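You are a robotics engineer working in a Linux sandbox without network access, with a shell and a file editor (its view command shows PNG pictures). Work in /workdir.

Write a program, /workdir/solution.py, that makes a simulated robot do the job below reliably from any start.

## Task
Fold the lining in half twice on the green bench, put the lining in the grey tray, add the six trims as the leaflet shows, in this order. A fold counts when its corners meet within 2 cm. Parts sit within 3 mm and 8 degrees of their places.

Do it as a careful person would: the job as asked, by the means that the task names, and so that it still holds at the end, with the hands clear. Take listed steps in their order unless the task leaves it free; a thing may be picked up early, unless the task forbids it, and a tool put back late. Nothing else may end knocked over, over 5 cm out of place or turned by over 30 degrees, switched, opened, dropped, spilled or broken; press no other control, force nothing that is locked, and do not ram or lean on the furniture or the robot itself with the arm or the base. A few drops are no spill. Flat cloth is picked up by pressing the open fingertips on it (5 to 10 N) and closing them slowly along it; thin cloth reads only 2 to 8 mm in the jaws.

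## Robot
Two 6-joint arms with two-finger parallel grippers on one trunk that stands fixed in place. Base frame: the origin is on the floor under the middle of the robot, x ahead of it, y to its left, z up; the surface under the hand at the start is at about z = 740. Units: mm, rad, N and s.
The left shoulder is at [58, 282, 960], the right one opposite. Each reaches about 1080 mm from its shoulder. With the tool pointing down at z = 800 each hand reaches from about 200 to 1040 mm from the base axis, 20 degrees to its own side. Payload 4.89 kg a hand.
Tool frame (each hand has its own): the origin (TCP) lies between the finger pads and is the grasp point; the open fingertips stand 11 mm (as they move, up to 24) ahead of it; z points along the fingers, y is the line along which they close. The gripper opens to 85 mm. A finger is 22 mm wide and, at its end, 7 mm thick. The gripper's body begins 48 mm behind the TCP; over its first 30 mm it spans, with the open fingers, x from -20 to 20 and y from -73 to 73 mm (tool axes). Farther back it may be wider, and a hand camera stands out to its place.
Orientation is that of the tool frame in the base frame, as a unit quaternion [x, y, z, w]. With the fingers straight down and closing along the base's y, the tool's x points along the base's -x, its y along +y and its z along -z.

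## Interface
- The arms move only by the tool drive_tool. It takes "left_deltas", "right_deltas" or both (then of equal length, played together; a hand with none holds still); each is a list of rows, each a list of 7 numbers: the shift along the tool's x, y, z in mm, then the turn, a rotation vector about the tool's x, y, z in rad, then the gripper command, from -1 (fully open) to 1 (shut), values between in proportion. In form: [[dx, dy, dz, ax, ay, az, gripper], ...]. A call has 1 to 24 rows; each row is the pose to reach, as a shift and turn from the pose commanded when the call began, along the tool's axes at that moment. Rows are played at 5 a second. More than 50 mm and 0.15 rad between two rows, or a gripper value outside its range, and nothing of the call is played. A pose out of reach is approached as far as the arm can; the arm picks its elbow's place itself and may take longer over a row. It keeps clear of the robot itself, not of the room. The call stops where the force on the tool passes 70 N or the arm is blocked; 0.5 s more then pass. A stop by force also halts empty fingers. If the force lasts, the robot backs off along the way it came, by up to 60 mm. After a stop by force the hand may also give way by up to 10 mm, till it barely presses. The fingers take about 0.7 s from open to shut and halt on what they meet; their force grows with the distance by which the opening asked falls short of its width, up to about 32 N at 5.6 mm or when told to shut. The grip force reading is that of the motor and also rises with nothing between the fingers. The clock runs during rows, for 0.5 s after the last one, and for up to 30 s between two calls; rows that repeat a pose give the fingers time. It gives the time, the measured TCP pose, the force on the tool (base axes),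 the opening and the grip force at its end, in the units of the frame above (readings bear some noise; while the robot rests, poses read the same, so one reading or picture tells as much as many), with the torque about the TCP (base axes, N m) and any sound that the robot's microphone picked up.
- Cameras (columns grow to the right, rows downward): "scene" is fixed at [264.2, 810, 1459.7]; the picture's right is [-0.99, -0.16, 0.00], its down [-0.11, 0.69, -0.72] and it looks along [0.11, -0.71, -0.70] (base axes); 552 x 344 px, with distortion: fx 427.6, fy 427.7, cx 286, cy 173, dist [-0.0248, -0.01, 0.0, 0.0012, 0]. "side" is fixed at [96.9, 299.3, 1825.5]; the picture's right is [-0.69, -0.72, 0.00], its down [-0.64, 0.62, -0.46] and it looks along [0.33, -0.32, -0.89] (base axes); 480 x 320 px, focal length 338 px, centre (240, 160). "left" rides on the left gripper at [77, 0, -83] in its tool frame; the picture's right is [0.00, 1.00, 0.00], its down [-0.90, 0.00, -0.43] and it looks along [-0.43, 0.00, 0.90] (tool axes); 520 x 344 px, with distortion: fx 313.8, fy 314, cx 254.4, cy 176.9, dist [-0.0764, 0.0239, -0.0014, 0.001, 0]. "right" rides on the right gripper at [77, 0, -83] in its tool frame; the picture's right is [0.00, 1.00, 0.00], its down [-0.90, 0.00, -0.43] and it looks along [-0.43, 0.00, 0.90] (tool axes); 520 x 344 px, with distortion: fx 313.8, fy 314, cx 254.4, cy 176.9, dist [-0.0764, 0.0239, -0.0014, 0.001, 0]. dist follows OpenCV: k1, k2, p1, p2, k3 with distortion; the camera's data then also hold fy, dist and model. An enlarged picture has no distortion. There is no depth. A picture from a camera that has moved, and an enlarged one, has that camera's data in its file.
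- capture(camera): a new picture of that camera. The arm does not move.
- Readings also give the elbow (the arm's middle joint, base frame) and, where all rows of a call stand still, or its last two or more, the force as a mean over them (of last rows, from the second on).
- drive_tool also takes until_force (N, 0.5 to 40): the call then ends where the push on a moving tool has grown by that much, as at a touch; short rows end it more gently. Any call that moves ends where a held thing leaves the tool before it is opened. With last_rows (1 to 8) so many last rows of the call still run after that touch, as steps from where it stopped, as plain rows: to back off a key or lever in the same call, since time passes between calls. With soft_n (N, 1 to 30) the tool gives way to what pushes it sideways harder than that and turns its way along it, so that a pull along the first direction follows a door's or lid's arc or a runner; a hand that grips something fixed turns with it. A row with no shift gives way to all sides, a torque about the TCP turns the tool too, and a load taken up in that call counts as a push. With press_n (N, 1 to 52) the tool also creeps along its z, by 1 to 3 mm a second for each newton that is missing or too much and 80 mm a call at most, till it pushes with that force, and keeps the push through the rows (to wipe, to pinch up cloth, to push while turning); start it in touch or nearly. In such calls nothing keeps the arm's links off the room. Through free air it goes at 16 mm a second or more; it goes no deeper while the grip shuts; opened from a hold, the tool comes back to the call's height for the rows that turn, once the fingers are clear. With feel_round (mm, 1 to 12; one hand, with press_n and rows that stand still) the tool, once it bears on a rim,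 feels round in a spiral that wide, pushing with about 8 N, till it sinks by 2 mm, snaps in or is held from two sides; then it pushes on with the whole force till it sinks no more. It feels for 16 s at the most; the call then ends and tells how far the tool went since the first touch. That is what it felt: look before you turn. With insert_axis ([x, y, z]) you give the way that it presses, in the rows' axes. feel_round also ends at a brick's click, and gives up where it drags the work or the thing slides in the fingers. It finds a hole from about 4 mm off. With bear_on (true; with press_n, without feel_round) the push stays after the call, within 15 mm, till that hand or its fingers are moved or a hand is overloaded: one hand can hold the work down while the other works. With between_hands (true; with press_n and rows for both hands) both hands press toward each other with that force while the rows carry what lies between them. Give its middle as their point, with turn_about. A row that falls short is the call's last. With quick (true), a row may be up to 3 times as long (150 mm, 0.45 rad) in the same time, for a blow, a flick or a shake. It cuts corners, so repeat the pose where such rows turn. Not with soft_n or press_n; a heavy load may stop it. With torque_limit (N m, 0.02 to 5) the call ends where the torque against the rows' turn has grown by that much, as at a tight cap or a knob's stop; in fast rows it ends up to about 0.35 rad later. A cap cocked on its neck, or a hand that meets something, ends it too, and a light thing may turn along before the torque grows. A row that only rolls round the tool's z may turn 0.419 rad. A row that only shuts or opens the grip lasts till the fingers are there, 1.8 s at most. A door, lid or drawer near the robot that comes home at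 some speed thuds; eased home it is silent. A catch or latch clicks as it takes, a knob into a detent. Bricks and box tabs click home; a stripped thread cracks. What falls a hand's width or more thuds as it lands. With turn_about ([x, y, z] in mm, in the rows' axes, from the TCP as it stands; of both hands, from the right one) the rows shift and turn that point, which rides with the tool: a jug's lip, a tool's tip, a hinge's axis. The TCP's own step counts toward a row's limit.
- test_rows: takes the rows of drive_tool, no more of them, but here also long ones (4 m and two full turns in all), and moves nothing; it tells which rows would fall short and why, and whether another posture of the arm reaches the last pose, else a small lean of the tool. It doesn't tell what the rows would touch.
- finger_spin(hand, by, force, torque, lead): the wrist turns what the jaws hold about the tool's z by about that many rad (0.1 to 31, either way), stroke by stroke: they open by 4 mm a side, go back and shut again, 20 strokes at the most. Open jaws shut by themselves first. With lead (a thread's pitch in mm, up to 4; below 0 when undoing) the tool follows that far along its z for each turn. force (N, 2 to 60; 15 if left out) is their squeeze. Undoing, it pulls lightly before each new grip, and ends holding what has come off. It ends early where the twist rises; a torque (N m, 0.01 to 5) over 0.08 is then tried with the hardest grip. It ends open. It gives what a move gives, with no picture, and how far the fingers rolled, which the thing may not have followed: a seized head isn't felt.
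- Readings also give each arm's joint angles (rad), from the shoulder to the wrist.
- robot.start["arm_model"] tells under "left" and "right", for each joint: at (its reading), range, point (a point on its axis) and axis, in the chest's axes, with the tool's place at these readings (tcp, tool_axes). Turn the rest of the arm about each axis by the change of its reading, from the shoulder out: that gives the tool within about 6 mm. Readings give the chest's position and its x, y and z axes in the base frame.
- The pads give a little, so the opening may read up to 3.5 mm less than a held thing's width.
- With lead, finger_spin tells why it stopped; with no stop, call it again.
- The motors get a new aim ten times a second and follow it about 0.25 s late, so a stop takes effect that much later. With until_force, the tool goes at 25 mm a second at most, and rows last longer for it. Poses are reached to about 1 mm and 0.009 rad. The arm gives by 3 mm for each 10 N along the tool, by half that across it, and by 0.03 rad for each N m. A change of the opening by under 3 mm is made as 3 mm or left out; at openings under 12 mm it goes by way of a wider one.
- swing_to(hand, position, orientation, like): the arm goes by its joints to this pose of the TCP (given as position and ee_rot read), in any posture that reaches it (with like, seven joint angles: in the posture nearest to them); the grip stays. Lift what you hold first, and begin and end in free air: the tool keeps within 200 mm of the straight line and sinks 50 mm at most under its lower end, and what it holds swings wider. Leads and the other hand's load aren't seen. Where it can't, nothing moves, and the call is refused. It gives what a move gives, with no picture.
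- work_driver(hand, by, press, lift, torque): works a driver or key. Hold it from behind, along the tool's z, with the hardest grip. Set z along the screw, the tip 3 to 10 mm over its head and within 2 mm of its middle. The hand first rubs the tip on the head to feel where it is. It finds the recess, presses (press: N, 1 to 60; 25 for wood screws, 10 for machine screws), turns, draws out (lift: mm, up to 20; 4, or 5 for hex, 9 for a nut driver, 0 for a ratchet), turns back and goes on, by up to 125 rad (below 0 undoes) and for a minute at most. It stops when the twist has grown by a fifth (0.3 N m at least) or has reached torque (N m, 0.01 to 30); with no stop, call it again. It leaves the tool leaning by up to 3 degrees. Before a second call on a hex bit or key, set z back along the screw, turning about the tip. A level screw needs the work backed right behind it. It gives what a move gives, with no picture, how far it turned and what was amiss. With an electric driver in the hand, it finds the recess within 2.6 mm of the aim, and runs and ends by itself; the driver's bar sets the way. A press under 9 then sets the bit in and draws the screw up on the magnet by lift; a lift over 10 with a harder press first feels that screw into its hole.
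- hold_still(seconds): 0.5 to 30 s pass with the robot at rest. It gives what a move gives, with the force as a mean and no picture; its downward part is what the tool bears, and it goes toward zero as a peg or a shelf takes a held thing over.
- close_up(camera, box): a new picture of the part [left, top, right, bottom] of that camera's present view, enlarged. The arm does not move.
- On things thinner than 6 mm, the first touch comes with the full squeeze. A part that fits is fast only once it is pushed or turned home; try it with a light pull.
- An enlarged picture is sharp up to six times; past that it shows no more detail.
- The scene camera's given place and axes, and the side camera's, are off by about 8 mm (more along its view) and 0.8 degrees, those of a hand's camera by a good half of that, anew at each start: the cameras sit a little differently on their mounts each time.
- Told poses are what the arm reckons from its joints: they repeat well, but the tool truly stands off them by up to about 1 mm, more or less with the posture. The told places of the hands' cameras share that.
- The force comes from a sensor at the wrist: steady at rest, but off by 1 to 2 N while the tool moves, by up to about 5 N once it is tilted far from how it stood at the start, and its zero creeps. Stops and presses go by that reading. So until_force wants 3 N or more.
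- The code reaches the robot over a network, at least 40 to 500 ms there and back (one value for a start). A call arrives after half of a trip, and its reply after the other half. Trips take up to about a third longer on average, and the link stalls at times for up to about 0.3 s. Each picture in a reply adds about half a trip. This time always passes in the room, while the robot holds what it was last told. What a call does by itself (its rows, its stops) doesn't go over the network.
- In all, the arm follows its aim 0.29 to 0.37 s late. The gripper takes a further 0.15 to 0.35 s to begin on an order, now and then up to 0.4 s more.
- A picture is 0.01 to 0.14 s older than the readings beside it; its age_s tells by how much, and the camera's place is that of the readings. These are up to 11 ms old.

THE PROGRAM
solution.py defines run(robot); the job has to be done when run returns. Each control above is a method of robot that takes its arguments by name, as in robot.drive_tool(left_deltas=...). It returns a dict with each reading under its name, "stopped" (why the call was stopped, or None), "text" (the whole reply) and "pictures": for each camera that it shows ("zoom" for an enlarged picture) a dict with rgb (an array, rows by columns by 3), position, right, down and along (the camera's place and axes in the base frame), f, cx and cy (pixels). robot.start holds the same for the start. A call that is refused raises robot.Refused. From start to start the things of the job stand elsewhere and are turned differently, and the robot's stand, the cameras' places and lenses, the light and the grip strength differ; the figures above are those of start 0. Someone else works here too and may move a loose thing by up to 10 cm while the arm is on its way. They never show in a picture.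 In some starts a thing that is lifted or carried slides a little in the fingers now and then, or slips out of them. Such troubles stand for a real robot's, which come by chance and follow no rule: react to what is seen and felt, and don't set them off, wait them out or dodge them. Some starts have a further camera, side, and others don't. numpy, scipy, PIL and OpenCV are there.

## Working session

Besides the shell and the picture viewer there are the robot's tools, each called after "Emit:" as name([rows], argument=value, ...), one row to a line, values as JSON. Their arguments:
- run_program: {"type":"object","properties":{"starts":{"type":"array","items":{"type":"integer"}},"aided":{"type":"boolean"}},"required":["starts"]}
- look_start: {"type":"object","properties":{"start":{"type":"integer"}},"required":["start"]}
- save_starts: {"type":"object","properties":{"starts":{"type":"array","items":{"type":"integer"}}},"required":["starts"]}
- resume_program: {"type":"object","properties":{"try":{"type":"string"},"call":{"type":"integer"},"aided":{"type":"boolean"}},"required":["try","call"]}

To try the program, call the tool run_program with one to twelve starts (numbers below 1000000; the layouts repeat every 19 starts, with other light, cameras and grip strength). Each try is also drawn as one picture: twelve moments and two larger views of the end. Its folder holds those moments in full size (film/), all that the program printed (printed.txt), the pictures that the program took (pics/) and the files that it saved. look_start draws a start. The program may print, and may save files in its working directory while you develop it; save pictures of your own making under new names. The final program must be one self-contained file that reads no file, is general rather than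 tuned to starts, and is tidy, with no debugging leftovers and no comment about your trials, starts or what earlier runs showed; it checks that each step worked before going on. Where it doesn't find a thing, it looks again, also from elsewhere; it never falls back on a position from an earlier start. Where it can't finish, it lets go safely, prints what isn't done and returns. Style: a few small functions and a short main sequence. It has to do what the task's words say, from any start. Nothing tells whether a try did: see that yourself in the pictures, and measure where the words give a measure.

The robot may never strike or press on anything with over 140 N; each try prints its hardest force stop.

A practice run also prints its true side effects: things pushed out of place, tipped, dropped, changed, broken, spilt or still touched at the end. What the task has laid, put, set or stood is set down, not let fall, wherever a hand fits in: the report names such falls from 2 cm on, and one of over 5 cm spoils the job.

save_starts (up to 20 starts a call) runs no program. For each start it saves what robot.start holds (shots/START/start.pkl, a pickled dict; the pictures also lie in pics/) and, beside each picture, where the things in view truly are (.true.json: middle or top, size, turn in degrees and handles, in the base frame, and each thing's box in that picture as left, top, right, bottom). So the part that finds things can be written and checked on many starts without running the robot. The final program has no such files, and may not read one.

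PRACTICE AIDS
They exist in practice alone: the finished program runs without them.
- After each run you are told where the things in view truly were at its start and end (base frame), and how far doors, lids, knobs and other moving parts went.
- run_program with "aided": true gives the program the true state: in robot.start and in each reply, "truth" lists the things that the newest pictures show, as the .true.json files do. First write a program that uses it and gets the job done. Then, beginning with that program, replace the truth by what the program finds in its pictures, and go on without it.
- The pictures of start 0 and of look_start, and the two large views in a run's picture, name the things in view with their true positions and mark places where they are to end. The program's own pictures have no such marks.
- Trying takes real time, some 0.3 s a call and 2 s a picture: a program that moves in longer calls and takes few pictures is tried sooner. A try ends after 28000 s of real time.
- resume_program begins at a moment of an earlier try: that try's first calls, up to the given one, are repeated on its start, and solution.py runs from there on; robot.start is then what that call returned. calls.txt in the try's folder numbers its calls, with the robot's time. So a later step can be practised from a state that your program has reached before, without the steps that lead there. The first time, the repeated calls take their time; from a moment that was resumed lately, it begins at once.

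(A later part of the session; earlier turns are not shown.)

View /workdir/tmp/a.png

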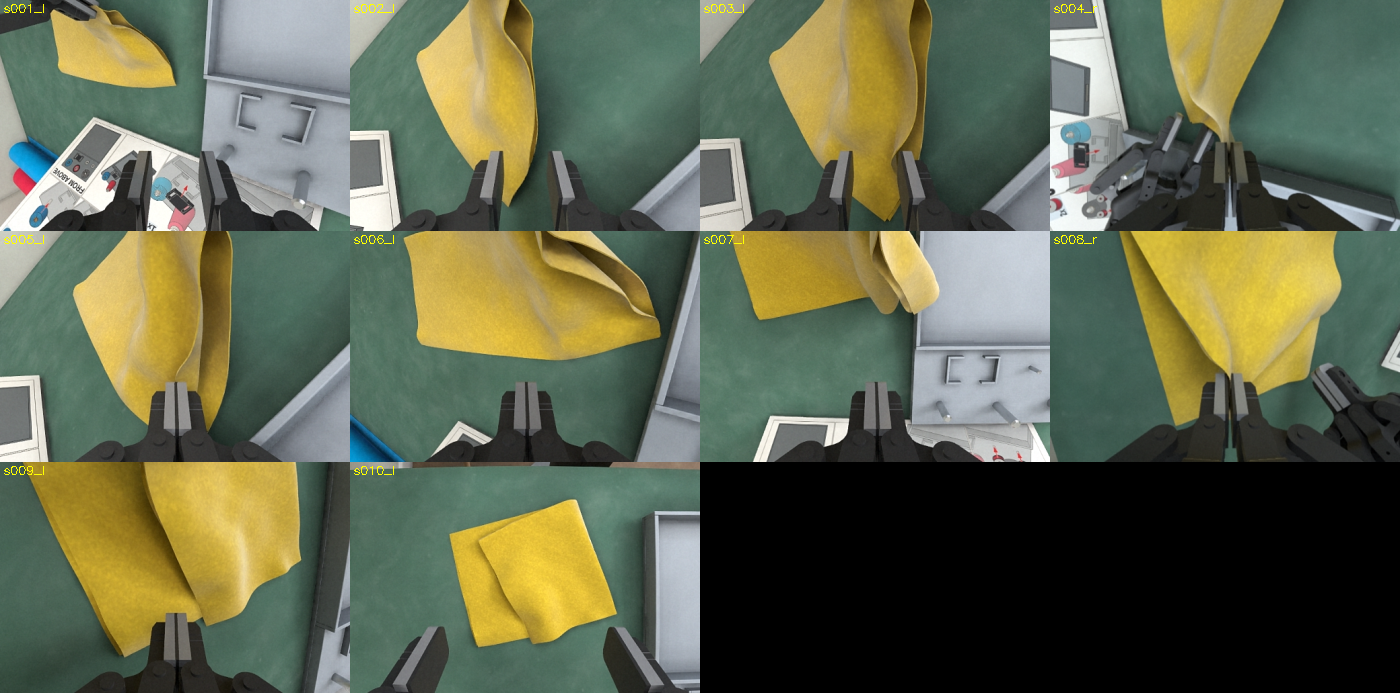

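```bash
cd /workdir; ls; ls dev; wc -l dev/*.py
```

```text
__pycache__
dev
pics
runs
shots
solution.py
start0
tmp
base0.py
dbg.py
e1.py
e10.py
e11.py
e12.py
e13.py
e14.py
e15.py
e16.py
e17.py
e18.py
e19.py
e2.py
e20.py
e21.py
e22.py
e23.py
e24.py
e25.py
e26.py
e27.py
e28.py
e29.py
e3.py
e30.py
e31.py
e32.py
e4.py
e5.py
e6.py
e7.py
e8.py
e9.py
mk
p1_core.py
p2_clothsee.py
p3_spread.py
t_cal.py
t_cal2.py
t_corn.py
t_tray0.py
x1.py
x2.py
x3.py
x4.py
x5.py
x6.py
   105 dev/base0.py
    75 dev/dbg.py
    20 dev/e1.py
    55 dev/e10.py
    26 dev/e11.py
    33 dev/e12.py
    45 dev/e13.py
    32 dev/e14.py
    34 dev/e15.py
    48 dev/e16.py
    29 dev/e17.py
    38 dev/e18.py
    32 dev/e19.py
    18 dev/e2.py
    23 dev/e20.py
    17 dev/e21.py
    27 dev/e22.py
    14 dev/e23.py
    18 dev/e24.py
     9 dev/e25.py
    14 dev/e26.py
    13 dev/e27.py
    15 dev/e28.py
    10 dev/e29.py
    19 dev/e3.py
     9 dev/e30.py
     9 dev/e31.py
     6 dev/e32.py
    27 dev/e4.py
    20 dev/e5.py
     6 dev/e6.py
    88 dev/e7.py
   101 dev/e8.py
   105 dev/e9.py
   243 dev/p1_core.py
    78 dev/p2_clothsee.py
   203 dev/p3_spread.py
    56 dev/t_cal.py
    47 dev/t_cal2.py
    17 dev/t_corn.py
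    12 dev/t_tray0.py
   158 dev/x1.py
    59 dev/x2.py
    59 dev/x3.py
    87 dev/x4.py
    43 dev/x5.py
    90 dev/x6.py
  2292 total
```

```bash
cd /workdir; cat dev/p1_core.py
```

```text
"""Spreads the lining, folds it twice, lays it in the tray and adds the six trims.

Lengths are in mm, in the base frame. Everything is found with the two hand cameras.
"""
import re

import cv2
import numpy as np
from scipy import ndimage
from scipy.optimize import least_squares
from scipy.spatial.transform import Rotation

HANDS = ('left', 'right')
SHOULDER = {'left': np.array([60., 420.]), 'right': np.array([60., -420.])}
REACH = 880.            # from a shoulder's axis, with the tool pointing down
BENCH = 740.
TRAVEL = 1080.          # tool height that clears everything on the bench
OPEN = 85.
CAMERA_AT = np.array([77., 0., -83.])
CAMERA_AXIS = np.array([-0.4305, 0., 0.9026])
CAMERA_TILT = 25.5


class Failed(Exception):
    """A step could not be done."""


# ---------------------------------------------------------------- geometry

def unit(v):
    return np.asarray(v, float) / np.linalg.norm(v)


def at(xy, z):
    return np.array([xy[0], xy[1], z], float)


def heading(v):
    return np.degrees(np.arctan2(v[1], v[0]))


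def bearing(degrees):
    return np.array([np.cos(np.radians(degrees)), np.sin(np.radians(degrees))])


def half_turn(degrees, around=0.):
    """The angle, give or take half turns, that lies nearest to `around`."""
    return (degrees - around + 90) % 180 - 90 + around


def tool(yaw=0., lean=0.):
    """Tool axes: fingers down, leaning away from the camera's side by `lean`, turned by `yaw`."""
    return Rotation.from_euler('yz', [180 - lean, yaw], degrees=True).as_matrix()


# ---------------------------------------------------------------- cameras

class View:
    """A picture with its camera; `fix` corrects the camera's place on its mount."""

    def __init__(self, picture, fix=np.zeros(6)):
        told = np.array([picture['right'], picture['down'], picture['along']]).T
        self.picture, self.rgb = picture, picture['rgb']
        self.place = picture['position'] + told @ fix[:3]
        self.axes = told @ Rotation.from_rotvec(fix[3:]).as_matrix()
        self.lens = np.array([[picture['f'], 0, picture['cx']],
                              [0, picture.get('fy', picture['f']), picture['cy']], [0, 0, 1]])
        self.dist = np.array(picture.get('dist', np.zeros(5)), float)

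    def rays(self, pixels):
        flat = cv2.undistortPoints(np.reshape(pixels, (-1, 1, 2)).astype(float), self.lens, self.dist)[:, 0]
        rays = np.c_[flat, np.ones(len(flat))] @ self.axes.T
        return rays / np.linalg.norm(rays, axis=1, keepdims=True)

    def points(self, pixels, z):
        rays = self.rays(pixels)
        return self.place + rays * (z - self.place[2]) / rays[:, 2:]

    def pixels(self, points):
        seen = (np.asarray(points, float) - self.place) @ self.axes
        depth = np.maximum(seen[..., 2], 1.)
        x, y = seen[..., 0] / depth, seen[..., 1] / depth
        k1, k2, p1, p2, k3 = self.dist
        r2 = np.minimum(x * x + y * y, 2.)
        gain = 1 + r2 * (k1 + r2 * (k2 + r2 * k3))
        bent = np.stack([x * gain + 2 * p1 * x * y + p2 * (r2 + 2 * x * x),
                         y * gain + 2 * p2 * x * y + p1 * (r2 + 2 * y * y)], -1)
        return bent * np.diag(self.lens)[:2] + self.lens[:2, 2]

    def plan(self, origin, size, z, cell=1.):
        """The picture laid on the level z: rows run along x and columns along y from `origin`."""
        x, y = np.meshgrid(*(o + np.arange(0, s, cell) for o, s in zip(origin, size)), indexing='ij')
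        uv = self.pixels(np.stack([x, y, np.full_like(x, z)], -1)).astype(np.float32)
        return cv2.remap(self.rgb, uv[..., 0], uv[..., 1], cv2.INTER_CUBIC)


def feature_tracks(pictures):
    """Rows of (track, picture, column, row) for the features that three pictures or more share."""
    beside_fingers = np.full(pictures[0]['rgb'].shape[:2], 255, np.uint8)
    beside_fingers[215:, :165] = beside_fingers[215:, 345:] = 0
    sift = cv2.SIFT_create(contrastThreshold=0.02, enable_precise_upscale=True)
    found = [sift.detectAndCompute(cv2.cvtColor(p['rgb'], cv2.COLOR_RGB2GRAY), beside_fingers) for p in pictures]
    tracks = {}
    for i, (spots, marks) in enumerate(found):
        for j, (other_spots, other_marks) in enumerate(found):
            if i != j and min(len(spots), len(other_spots)) > 2:
                for best, second in cv2.BFMatcher().knnMatch(marks, other_marks, 2):
                    if best.distance < 0.75 * second.distance:
                        track = tracks.setdefault((i, best.queryIdx), [(i, *spots[best.queryIdx].pt)])
                        track.append((j, *other_spots[best.trainIdx].pt))
    return np.array([(n, *sight) for n, track in enumerate(tracks.values()) if len(track) > 2 for sight in track])


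def mount_error(pictures):
    """The shift and turn of a hand camera that make the rays to shared features meet."""
    scale = np.array([5, 5, 5, .01, .01, .01])

    def misses(x, sights):
        track = sights[:, 0].astype(int)
        rays, places = np.zeros((2, len(sights), 3))
        for j in np.unique(sights[:, 1]).astype(int):
            view, mine = View(pictures[j], x * scale), sights[:, 1] == j
            rays[mine], places[mine] = view.rays(sights[mine, 2:]), view.place
        across = np.eye(3) - rays[:, :, None] * rays[:, None]
        a, b = np.zeros((track.max() + 1, 3, 3)) + 1e-9 * np.eye(3), np.zeros((track.max() + 1, 3, 1))
        np.add.at(a, track, across)
        np.add.at(b, track, across @ places[:, :, None])
        towards = np.linalg.solve(a, b)[track, :, 0] - places
        return pictures[0]['f'] * np.cross(rays, towards / np.linalg.norm(towards, axis=1, keepdims=True))

    sights, x = feature_tracks(pictures), np.zeros(6)
    for gate in (12, 3, 1.2):
        if len(sights) < 100:
            return None
        kept = sights[~np.isin(sights[:, 0], sights[np.linalg.norm(misses(x, sights), axis=1) > gate, 0])]
        if len(kept) < 100:
            return None
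        x = least_squares(lambda v: np.r_[misses(v, kept).ravel(), v], x, loss='soft_l1', f_scale=gate / 4).x
    return x * scale


# ---------------------------------------------------------------- motion

class Rig:
    """The robot, moved by poses in the base frame."""

    def __init__(self, robot):
        self.robot, self.state = robot, robot.start
        self.opening = {hand: OPEN for hand in HANDS}
        self.fix = {hand: np.zeros(6) for hand in HANDS}

    def place(self, hand):
        return np.array(self.state[hand + '_position'], float)

    def axes(self, hand):
        return Rotation.from_quat(self.state[hand + '_ee_rot']).as_matrix()

    def gap(self, hand):
        return self.state[hand + '_finger_gap']

    def force(self, hand):
        return np.array(self.state[hand + '_wrist_force'], float)

    def drive(self, rows, **options):
        """Plays rows of (shift, turn, opening in mm) for each hand; tells how many were played to their end."""
        deltas = {hand + '_deltas': [[*map(float, row[:6]), float(np.clip(1 - 2 * row[6] / OPEN, -1, 1))] for row in r]
                  for hand, r in rows.items()}
        self.state = self.robot.drive_tool(**deltas, **options)
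        short = [float(miss) for miss in re.findall(r'short by ([\d.]+) mm', self.state['text'])]
        if max(short, default=0) > 10:
            raise Failed('the arm cannot get there')
        stop = re.search(r'in row (\d+)', self.state['stopped'] or '')
        played = int(stop[1]) - 1 if stop else len(next(iter(rows.values())))
        self.opening.update({hand: r[min(played, len(r) - 1)][6] for hand, r in rows.items()})
        return played

    def slipped(self):
        return 'left the tool' in (self.state['stopped'] or '')

    def press(self, rows, force):
        """Plays rows without turns while the tools press, going on where the cloth shifts in the fingers."""
        rows = {hand: np.array(r, float) for hand, r in rows.items()}
        while len(next(iter(rows.values()))):
            row = self.drive(rows, press_n=force)
            if not self.slipped():
                break
            rows = {hand: r[row + 1:] - np.r_[r[row, :6], 0] for hand, r in rows.items()}

    def plot(self, paths, step):
        """Poses at most `step` apart through each hand's goals, and the goal that each of them heads for."""
        poses, heads_for = {hand: [(self.place(hand), self.axes(hand))] for hand in paths}, []
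        for number, goals in enumerate(zip(*paths.values())):
            legs = {}
            for hand, (place, axes) in zip(paths, goals):
                start, turned = poses[hand][-1]
                turn = np.zeros(3) if axes is None else Rotation.from_matrix(turned.T @ axes).as_rotvec()
                legs[hand] = start, turned, place - start, turn
            count = int(max(max(np.linalg.norm(shift) / step, np.linalg.norm(turn) / 0.14)
                            for _, _, shift, turn in legs.values())) + 1
            heads_for += [number] * count
            for hand, (start, turned, shift, turn) in legs.items():
                poses[hand] += [(start + shift * k, turned @ Rotation.from_rotvec(turn * k).as_matrix())
                                for k in np.arange(1, count + 1) / count]
        return poses, heads_for

    def follow(self, paths, step=48., **options):
        """Moves each hand through its list of (place, axes), in time with the other; tells why it stopped early."""
        poses, heads_for = self.plot(paths, step)
        for first in range(0, len(heads_for), 24):
            rows = {}
            for hand, track in poses.items():
                origin, frame = track[first]
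                rows[hand] = [[*frame.T @ (place - origin), *Rotation.from_matrix(frame.T @ axes).as_rotvec(),
                               self.opening[hand]] for place, axes in track[first + 1:first + 25]]
            row = first + self.drive(rows, **options)
            if self.slipped():
                left = heads_for[min(row, len(heads_for) - 1)]
                return self.follow({hand: path[left:] for hand, path in paths.items()}, step, **options)
            if self.state['stopped']:
                break
        return self.state['stopped']

    def go(self, hand, place, axes=None, **options):
        return self.follow({hand: [(place, axes)]}, **options)

    def grip(self, hands, *openings, **options):
        return self.drive({hand: [[0] * 6 + [opening] for opening in openings] for hand in hands}, **options)

    def wait(self, seconds=0.5):
        self.state = self.robot.hold_still(seconds=seconds)

    def look(self, hand, box=None):
        if box is None:
            return View(self.robot.capture(camera=hand)['pictures'][hand], self.fix[hand])
        return View(self.robot.close_up(camera=hand, box=box)['pictures']['zoom'], self.fix[hand])

    def look_at(self, hand, target, distance, yaw=0., slant=0.):
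        """A picture of `target` from that far; the camera's axis is `slant` off the vertical."""
        axes = tool(yaw, slant - CAMERA_TILT)
        self.opening[hand] = OPEN
        self.go(hand, target - axes @ (CAMERA_AXIS * distance + CAMERA_AT), axes)
        self.wait()
        return self.look(hand)
```

```bash
cd /workdir; cat dev/x1.py dev/x2.py dev/x3.py
```

```text
SIDE = 310.
class Grasp0:
    def __init__(s, hand, corner, towards, v, side=13.):
        s.edge, s.close = sorted(corner.edges, key=lambda e: -e @ towards)
        inward = unit(s.edge - (s.edge @ s.close) * s.close)
        s.held = corner.place + s.close * v['D'] + inward * side
        s.xy = s.held - s.close * v['opening'] / 2
        s.yaw = half_turn(heading(s.close) - 90, -60 if hand == 'left' else 60)
        s.axes = tool(s.yaw)
def pinch0(rig, grasps, opening):
    rig.opening.update({hand: opening for hand in grasps})
    rig.follow({hand: [(at(g.xy, 900), g.axes), (at(g.xy, BENCH + 28), g.axes)] for hand, g in grasps.items()})
    rig.grip(grasps, *[opening] * 5, press_n=7)
    ops = [*np.linspace(opening, 0, 12)[1:], 0, 0, 0]
    lag = [opening] + ops[:-1]
    rig.press({h: [[*(g.axes.T @ at(g.close, 0)) * (opening - l) / 2, 0, 0, 0, o] for o, l in zip(ops, lag)] for h, g in grasps.items()}, 7)
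    rig.grip(grasps, 0, 0)
    return all(rig.gap(hand) > 0.8 for hand in grasps)
def release(rig, hands):
    rig.grip(hands, *np.linspace(8, 80, 5), 80, 80)
    rig.follow({hand: [(rig.place(hand) + [0, 0, 80], None)] for hand in hands}, step=25)
def tip_pose(hand, tip, yaw, trail=0.):
    """fingertips at tip; trail>0: wrist towards -x"""
    for t in np.arange(trail, -40, -1.):
        axes = Rotation.from_euler('y', -t, degrees=True).as_matrix() @ tool(yaw)
        place = tip - axes[:, 2] * 25
        if np.linalg.norm((place - axes[:, 2] * 242)[:2] - SHOULDER[hand]) > np.interp(place[2], [850, 1090], [290, 180]): break
    return place, axes
def lay2(rig, site, left, right, v):
    across = unit(left.place - right.place)
    G = {'left': Grasp0('left', left, -across, v), 'right': Grasp0('right', right, across, v)}
    rig.follow({hand: [(at(g.xy, TRAVEL), g.axes)] for hand, g in G.items()})
    if not pinch0(rig, G, v['opening']):
        release(rig, HANDS); raise Failed('pinch')
    sides = {'left': np.array([0., 1.]), 'right': np.array([0., -1.])}
    yaw = {h: half_turn(90, G[h].yaw + (heading(-sides[h]) - heading(G[h].edge) + 180) % 360 - 180) for h in HANDS}
    log('yaws', yaw, {h: G[h].yaw for h in HANDS})
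    width = min(np.linalg.norm(G['left'].held - G['right'].held), SIDE - 70)
    high = BENCH + SIDE - v['D'] + 25
    x0 = site[0] - 175
    P = lambda h, x, z, w, t=0: tip_pose(h, at([x, site[1]] + sides[h] * w / 2, z), yaw[h], t)
    rig.follow({h: [(at(G[h].held, 900), None), P(h, x0 + 80, high, width)] for h in HANDS}, step=30)
    rig.follow({h: [(P(h, x0 + 80, high, SIDE + 10)[0], None)] for h in HANDS}, step=5, until_force=3)
    width = rig.place('left')[1] - rig.place('right')[1] - 4
    log('width', width, st(rig))
    xe = site[0] + SIDE / 2 - 40
    rig.follow({h: [P(h, x0, high, width)] for h in HANDS}, step=15)
    rig.wait(1.5)
    rig.follow({h: [P(h, x0 + 10, high - 25, width), P(h, xe - 60, BENCH + 30, width), P(h, xe, BENCH + 10, width)] for h in HANDS}, step=15)
    log('laid', st(rig))
    release(rig, HANDS)
def nearest(lining, xy):
    return min(lining.corners(), key=lambda c: np.linalg.norm(c.place - xy[:2]))

class Grasp:
    def __init__(s, xy, close, lean=(0, 0), yaw0=0., shift=0.):
        s.xy, s.close, s.shift = np.array(xy, float), unit(close), shift
        lean = np.radians(lean)
        s.axes = Rotation.from_rotvec([-lean[1], lean[0], 0]).as_matrix() @ tool(half_turn(heading(close) - 90, yaw0))
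        s.low = s.axes[:, 2] * 25 - s.axes[:, 0] * 10 * np.clip(s.axes[2, 0] * 10, -1, 1)
    def pose(s, xy, h): return at(xy, BENCH + h) - s.low, s.axes
def pinch2(rig, grasps, opening, F=7, rate=4):
    rig.opening.update({hand: opening for hand in grasps})
    rig.follow({hand: [g.pose(g.xy, 130), g.pose(g.xy, 8)] for hand, g in grasps.items()})
    rig.grip(grasps, *[opening] * 6, press_n=F)
    ops = [*np.linspace(opening, 0, min(int(opening / rate), 21) + 1)[1:], 0, 0, 0]
    lag = [opening] + ops[:-1]
    rig.press({h: [[*(g.axes.T @ at(g.close, 0)) * g.shift * (opening - l) / 2, 0, 0, 0, o] for o, l in zip(ops, lag)] for h, g in grasps.items()}, F)
    rig.grip(grasps, 0, 0)
    return all(rig.gap(hand) > 0.8 for hand in grasps)

def errs(tag):
    c = tcorners(); tlog(tag); log('ERR all', [int(np.linalg.norm(c[i] - c[j])) for i in range(4) for j in range(i)])
def leaned(g, xy, h, way, trail):
    R = Rotation.from_rotvec(np.radians(trail) * np.array([-way[1], way[0], 0])).as_matrix()
    return at(xy, BENCH + h) - R @ g.low, R @ g.axes
def drape(rig, G, ends, way, length, drag=45, h1=12, trail=0., first=0.2, peek=False):
    high = length + 20
    S = {h: ends[h] - way * (length + drag) for h in G}
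    rig.follow({h: [g.pose(g.xy, high)] for h, g in G.items()}, step=15)
    rig.follow({h: [g.pose(S[h], high)] for h, g in G.items()}, step=15)
    rig.wait(1.5)
    if peek: rig.look('right'); tlog('HANG')
    rig.follow({h: [leaned(g, S[h] + way * drag * first, high - 25, way, trail * .2), leaned(g, ends[h] - way * 45, 30, way, trail), leaned(g, ends[h], h1 + trail / 5, way, trail)] for h, g in G.items()}, step=15)
    if peek: rig.look('right'); tlog('DOWN')
    release(rig, list(G))
def to_fold1(rig, site, end=95, mid=154, skew=0):
    v = dict(D=36, opening=42)
    L = find_lining(rig, np.array([420., -340.]))
    c = tcorners(); a, b = nearest(L, c[2]), nearest(L, c[3]); a.place, b.place = c[2][:2], c[3][:2]
    lay2(rig, site, a, b, v)
    find_lining(rig, site); tlog('LAID')
    c = tcorners()[:, :2]
    across = unit(c[1] - c[0]); G = {}
    for h, n, f, s in (('left', c[1], c[2], -1), ('right', c[0], c[3], 1)):
        d = unit(f - n); G[h] = Grasp(n + d * (mid + s * skew) + across * s * 13, d, yaw0=60 * s)
    rig.follow({h: [g.pose(g.xy, 300)] for h, g in G.items()})
    if not pinch2(rig, G, 42): release(rig, HANDS); raise Failed('pinch')
    way = np.array([across[1], -across[0]])
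    drape(rig, G, {h: G[h].xy + way * end for h in G}, way, 135)
    L = find_lining(rig, site + [30, 0]); errs('FOLD1')
    return L
trace(state=('pinch2',))
def rel(tag):
    c = tcorners(); log('REL', tag, [[int(x) for x in p] for p in c - c.mean(0)], 'at', c.mean(0).astype(int), 'spread', int(max(np.linalg.norm(a - b) for a in c for b in c)))
def reachable(hand, place, axes):
    tip = place + axes[:, 2] * 25
    for t in np.arange(0, 45, 1.):
        a = Rotation.from_euler('y', t, degrees=True).as_matrix() @ axes
        p = tip - a[:, 2] * 25
        if np.linalg.norm((p - a[:, 2] * 242)[:2] - SHOULDER[hand]) > np.interp(p[2], [850, 1090], [290, 180]): break
    return p, a
def edge_grasp(held, inward, opening, lean=(0, 0), yaw0=0.):
    g = Grasp(held - inward * opening / 2, inward, lean, yaw0, shift=1); g.held = held
    return g
def sfold(rig, G, line, d, D, find, k=22, drag=40, apex=75, h1=10):
    """line[h]: where that hand's track crosses the bottom edge's final place"""
    L = SIDE - D
    P = lambda h, u, z: reachable(h, *G[h].pose(line[h] + d * u, z))
    rig.follow({h: [g.pose(g.held, 25), g.pose(g.held - d * 80, 170), P(h, 100, L + 25)] for h, g in G.items()}, step=20)
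    rig.wait(1.5); rig.look('right'); tlog('HANG')
    rig.follow({h: [P(h, 85, L - 8), P(h, -10, L - 28), P(h, -120, L - 110), P(h, -165, L - 165)] for h in G}, step=12)
    for h in G: rig.look(h)
    tlog('HALF'); log('HALF', st(rig))
    line = find(line)
    rig.follow({h: [P(h, -k - 100, apex + 10), P(h, -k - 30, apex * .6), P(h, -k, h1)] for h in G}, step=12)
    release(rig, list(G))
def rot2(v, deg):
    c, s = np.cos(np.radians(deg)), np.sin(np.radians(deg)); return np.array([c * v[0] - s * v[1], s * v[0] + c * v[1]])
def turned(g, deg):
    import copy; n = copy.copy(g); R = Rotation.from_euler('z', deg, degrees=True).as_matrix(); n.axes, n.low = R @ g.axes, R @ g.low; return n
def to_strip(rig, site, direct, crease):
    L = find_lining(rig, np.array([420., -340.]))
    c = tcorners(); a, b = nearest(L, c[2]), nearest(L, c[3]); a.place, b.place = c[2][:2], c[3][:2]
    lay2(rig, site, a, b, dict(D=36, opening=42))
    find_lining(rig, site)
    c = tcorners()[:, :2]; G = {}
    if direct:
        way = unit(c[2] - c[1] + c[3] - c[0])
        G = {'left': Grasp((c[2] + c[3]) / 2 - way * 13, c[2] - c[3]), 'right': Grasp((c[0] + c[1]) / 2 + way * 13, c[1] - c[0])}
    else:
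        across = unit(c[1] - c[0])
        for h, n, f, s in (('left', c[1], c[2], -1), ('right', c[0], c[3], 1)):
            d = unit(f - n); G[h] = Grasp(n + d * 155 + across * s * 13, d, yaw0=60 * s)
    rig.follow({h: [g.pose(g.xy, 300)] for h, g in G.items()})
    if not pinch2(rig, G, 42): release(rig, HANDS); raise Failed('pinch')
    half = (G['left'].xy - G['right'].xy) / 2; mid = G['right'].xy + half; turn = -heading(half)
    S = {'left': 1, 'right': -1}
    P = lambda h, m, z, k=1: reachable(h, *turned(G[h], turn * k).pose(m + S[h] * rot2(half, turn * k), z))
    start = crease - [0, 180]
    rig.follow({h: [P(h, mid, 155, 0)] + [P(h, mid + (start - mid) * k, 155, k) for k in (.2, .4, .6, .8, 1)] for h in G}, step=15)
    rig.wait(1.5)
    rig.follow({h: [P(h, start + [0, 9], 130), P(h, crease - [0, 45], 30), P(h, crease, 12)] for h in G}, step=15)
    release(rig, HANDS)
    L = find_lining(rig, crease - [0, 60]); errs('FOLD1')
    return L
def tilt(g, deg):
    R = Rotation.from_rotvec(np.radians(deg) * np.array([-g.close[1], g.close[0], 0])).as_matrix(); g.axes, g.low = R @ g.axes, R @ g.low; return g

def drape2(rig, G, ends, way, length, v, drag=45, first=0.2):
    high = length + 20; trail = v['trail']; h1 = v.get('h1', 12)
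    S = {h: ends[h] - way * (length + drag) for h in G}
    rig.follow({h: [g.pose(g.xy, high)] for h, g in G.items()}, step=15)
    rig.follow({h: [g.pose(S[h], high)] for h, g in G.items()}, step=15)
    if v.get('stretch'):
        out = unit(rig.place('left') - rig.place('right')); w0 = np.linalg.norm(rig.place('left') - rig.place('right'))
        rig.follow({h: [(rig.place(h) + out * s * 10, None)] for h, s in (('left', 1), ('right', -1))}, step=2, until_force=3)
        more = np.linalg.norm(rig.place('left') - rig.place('right')) - w0; log('REL stretch', more, st(rig))
        for h, s in (('left', 1), ('right', -1)):
            S[h] = S[h] + out[:2] * s * (more / 2 - 1); ends[h] = ends[h] + out[:2] * s * (more / 2 - 1)
    rig.wait(1.5)
    rig.look('right'); rig.look('left'); rel('HANG')
    rig.follow({h: [leaned(g, S[h] + way * drag * first, high - 25, way, trail * .2), leaned(g, ends[h] - way * 45, 30, way, trail), leaned(g, ends[h], h1 + trail / 8, way, trail)] for h, g in G.items()}, step=15)
    rig.look('right'); rel('DOWN')
    if not trail and not v['sweep']: return release(rig, list(G))
    rig.grip(G, 8, 14, 20, 20, 20)
    if v['sweep']:
        rig.follow({h: [leaned(g, ends[h] + way * 10, v['sweep'] + trail / 6, way, trail), leaned(g, ends[h] + way * 50, v['sweep'] + trail / 6, way, trail)] for h, g in G.items()}, step=6)
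    else:
        rig.follow({h: [(rig.place(h) - rig.axes(h)[:, 2] * 40, None)] for h in G}, step=8)
    rig.follow({h: [(rig.place(h) + [0, 0, 100], None)] for h in G}, step=25)
def laid(rig, site):
    L = find_lining(rig, np.array([420., -340.]))
    c = tcorners(); a, b = nearest(L, c[2]), nearest(L, c[3]); a.place, b.place = c[2][:2], c[3][:2]
    lay2(rig, site, a, b, dict(D=36, opening=42))
    find_lining(rig, site); tlog('LAID')
def fold1(rig, site, v, end=95):
    c = tcorners()[:, :2]
    across = unit(c[1] - c[0]); G = {}
    for h, n, f, s in (('left', c[1], c[2], -1), ('right', c[0], c[3], 1)):
        d = unit(f - n); G[h] = Grasp(n + d * 155 + across * s * 13, d, yaw0=60 * s)
    rig.follow({h: [g.pose(g.xy, 300)] for h, g in G.items()})
    if not pinch2(rig, G, 42): release(rig, HANDS); raise Failed('pinch')
    way = np.array([across[1], -across[0]])
    drape2(rig, G, {h: G[h].xy + way * end for h in G}, way, 135, v)
    L = find_lining(rig, site + [30, 0]); c = tcorners()
    log('REL F1 bottom-top', c[2] - c[1], c[3] - c[0], 'top', truth('lining')[0]['top_z'])
    return L
def lens():
    c = tcorners(); return np.array([np.linalg.norm(c[0] - c[1]), np.linalg.norm(c[2] - c[3])])
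def iron(rig):
    c = tcorners()[:, :2]; e = unit(c[2] - c[3]); back = np.array([-e[1], e[0]])
    G = {'left': Grasp(c[2] - e * 40 + back * 17, e), 'right': Grasp(c[3] + e * 40 + back * 17, e)}
    rig.opening.update({h: 55 for h in HANDS})
    rig.follow({h: [g.pose(g.xy, 300), g.pose(g.xy, 40)] for h, g in G.items()})
    rig.follow({h: [g.pose(g.xy, 3)] for h, g in G.items()}, step=6)
    rig.grip(G, *[55] * 6, press_n=5)
    rig.follow({h: [g.pose(g.xy, 60), g.pose(g.xy + (e * 170 if h == 'left' else e * 115), 100)] for h, g in G.items()})
    g = G['right']; rig.follow({'right': [g.pose(g.xy + e * 115, 30), g.pose(g.xy + e * 115, 3)]}, step=10)
    rig.grip(['right'], *[55] * 6, press_n=5)
    rig.follow({'right': [g.pose(g.xy + e * 115, 60)]})
def sweep(rig, G, ends, way, h=7, run=50):
    rig.grip(G, 8, 14, 20, 20, 20)
    rig.follow({k: [g.pose(ends[k] + way * 10, h), g.pose(ends[k] + way * run, h)] for k, g in G.items()}, step=6)
    rig.follow({k: [(rig.place(k) + [0, 0, 100], None)] for k in G}, step=25)
def look_tray(rig):
    park(rig, 'right'); rig.look_at('left', np.array([400., 170, 746]), 400)
def strip():
    c = tcorners()[:, :2]; l, r = (c[1] + c[2]) / 2, (c[0] + c[3]) / 2
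    across = unit(l - r); way = np.array([across[1], -across[0]]); m = (l + r) / 2
    return m, across, way
def drape3(rig, G, ends, way, depth, v):
    trail, drag = v['trail'], v.get('drag', 45)
    P = lambda h, back, z, t=0: leaned(G[h], ends[h] - way * back, z, way, t)
    rig.follow({h: [g.pose(g.xy, 177 - depth[h])] for h, g in G.items()}, step=15)
    rig.follow({h: [P(h, 135 + drag, 177 - depth[h])] for h in G}, step=15)
    rig.wait(1.5); rig.look('right'); rel('HANG')
    D = {h: depth[h] - 22 for h in G}
    rig.follow({h: [P(h, 135 + drag * .7, 130 - D[h], trail * .2), P(h, 45 + D[h] * .7, 30 - D[h] * .3, trail), P(h, D[h], v.get('h1', 12) + trail / 8, trail)] for h in G}, step=15)
    rig.look('right'); rel('DOWN')
    rig.grip(G, 8, 14, 20, 20, 20)
    if v['sweep']:
        rig.follow({h: [P(h, D[h] - 10, v['sweep'] + trail / 6, trail), P(h, -45, v['sweep'] + trail / 6, trail)] for h in G}, step=6)
    else:
        rig.follow({h: [(rig.place(h) - rig.axes(h)[:, 2] * (40 + D[h]), None)] for h in G}, step=8)
    rig.follow({h: [(rig.place(h) + [0, 0, 100], None)] for h in G}, step=25)
def fold2(rig, v, L):
    m, across, way = strip()
    o = L.outline[np.abs((L.outline - m) @ across) < 15]; far = ((o - m) @ way).max()
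    gl = Grasp(m + way * (far - v.get('k', 15)), across, way * 20); gr = Grasp(m + way * v.get('e', 30), across, -way * 15)
    rig.follow({'left': [gl.pose(gl.xy, 300)], 'right': [gr.pose(gr.xy, 300)]})
    l0 = lens()
    pinch2(rig, {'left': gl}, 44, 8)
    rig.follow({'left': [gl.pose(gl.xy, v['h'])]}, step=10)
    rig.opening['right'] = v['op']
    rig.follow({'right': [gr.pose(gr.xy, v['h'] + 25)]})
    rig.look('right'); g1 = l0 - lens()
    off = (strip()[0] - gr.xy) @ across
    gr.xy = gr.xy + across * off
    rig.follow({'right': [gr.pose(gr.xy, v['h'] + 20), gr.pose(gr.xy, v['hr'])]}, step=12)
    if v['comb']:
        rig.grip(['right'], *np.linspace(v['op'], v['comb'], 12)[1:], v['comb'], v['comb'])
        rig.look('right'); g2 = l0 - lens(); depth = 25
        rig.follow({'right': [gr.pose(gr.xy, v['hr'] + (g2.mean() + v['comb']) / 2 - depth - 5)]}, step=6)
        rig.grip(['right'], 8, 0, 0, 0)
    else:
        rig.grip(['right'], *np.linspace(v['op'], 0, 14)[1:], 0, 0, 0)
        rig.look('right'); g2 = l0 - lens(); depth = g2.mean() / 2 - 3
    rig.look('right')
    log('REL gather', g1, g2, l0 - lens(), 'off', round(off, 1), round((strip()[0] - gr.xy) @ across, 1), 'gaps', rig.gap('left'), rig.gap('right'))
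    G = {'left': gl, 'right': gr}
    drape3(rig, G, {h: g.xy + across * v.get('end', 55) for h, g in G.items()}, across, {'left': 22, 'right': depth}, v)
    L = find_lining(rig, m + way * 70 - across * 20); rel('FOLD2'); log('REL top', truth('lining')[0]['top_z'])
    return L
def transfer(rig, v, L, home, H='left'):
    (cx, cy), (w, h), a = cv2.minAreaRect(L.outline.astype(np.float32)); d = bearing((a + 45) % 90 - 45 + 90); side = np.array([d[1], -d[0]])
    m = np.array([cx, cy])
    o = L.outline[np.abs((L.outline - m) @ side) < 20]; far = ((o - m) @ d).max()
    g = Grasp(m + d * (far - v.get('tk', 15)), side, yaw0=-90)
    rig.follow({'right': [(np.array([400., -400, 1080]), tool())], H: [g.pose(g.xy, 250)]})
    ok = pinch2(rig, {H: g}, v.get('top', 30), 8)
    p = g.xy; e = home + d * (far - 15)
    rig.follow({H: [g.pose(p + d * 5, 25), g.pose(p + d * 25, 45)]}, step=10)
    rig.follow({H: [g.pose([e[0], 80], 45), g.pose(e - d * 40, 40), g.pose(e, 14)]}, step=12); gap = rig.gap(H)
    release(rig, [H])
    rig.look_at(H, at(home, 746), 350); rel('END'); log('REL top', truth('lining')[0]['top_z'], ok, gap)
```

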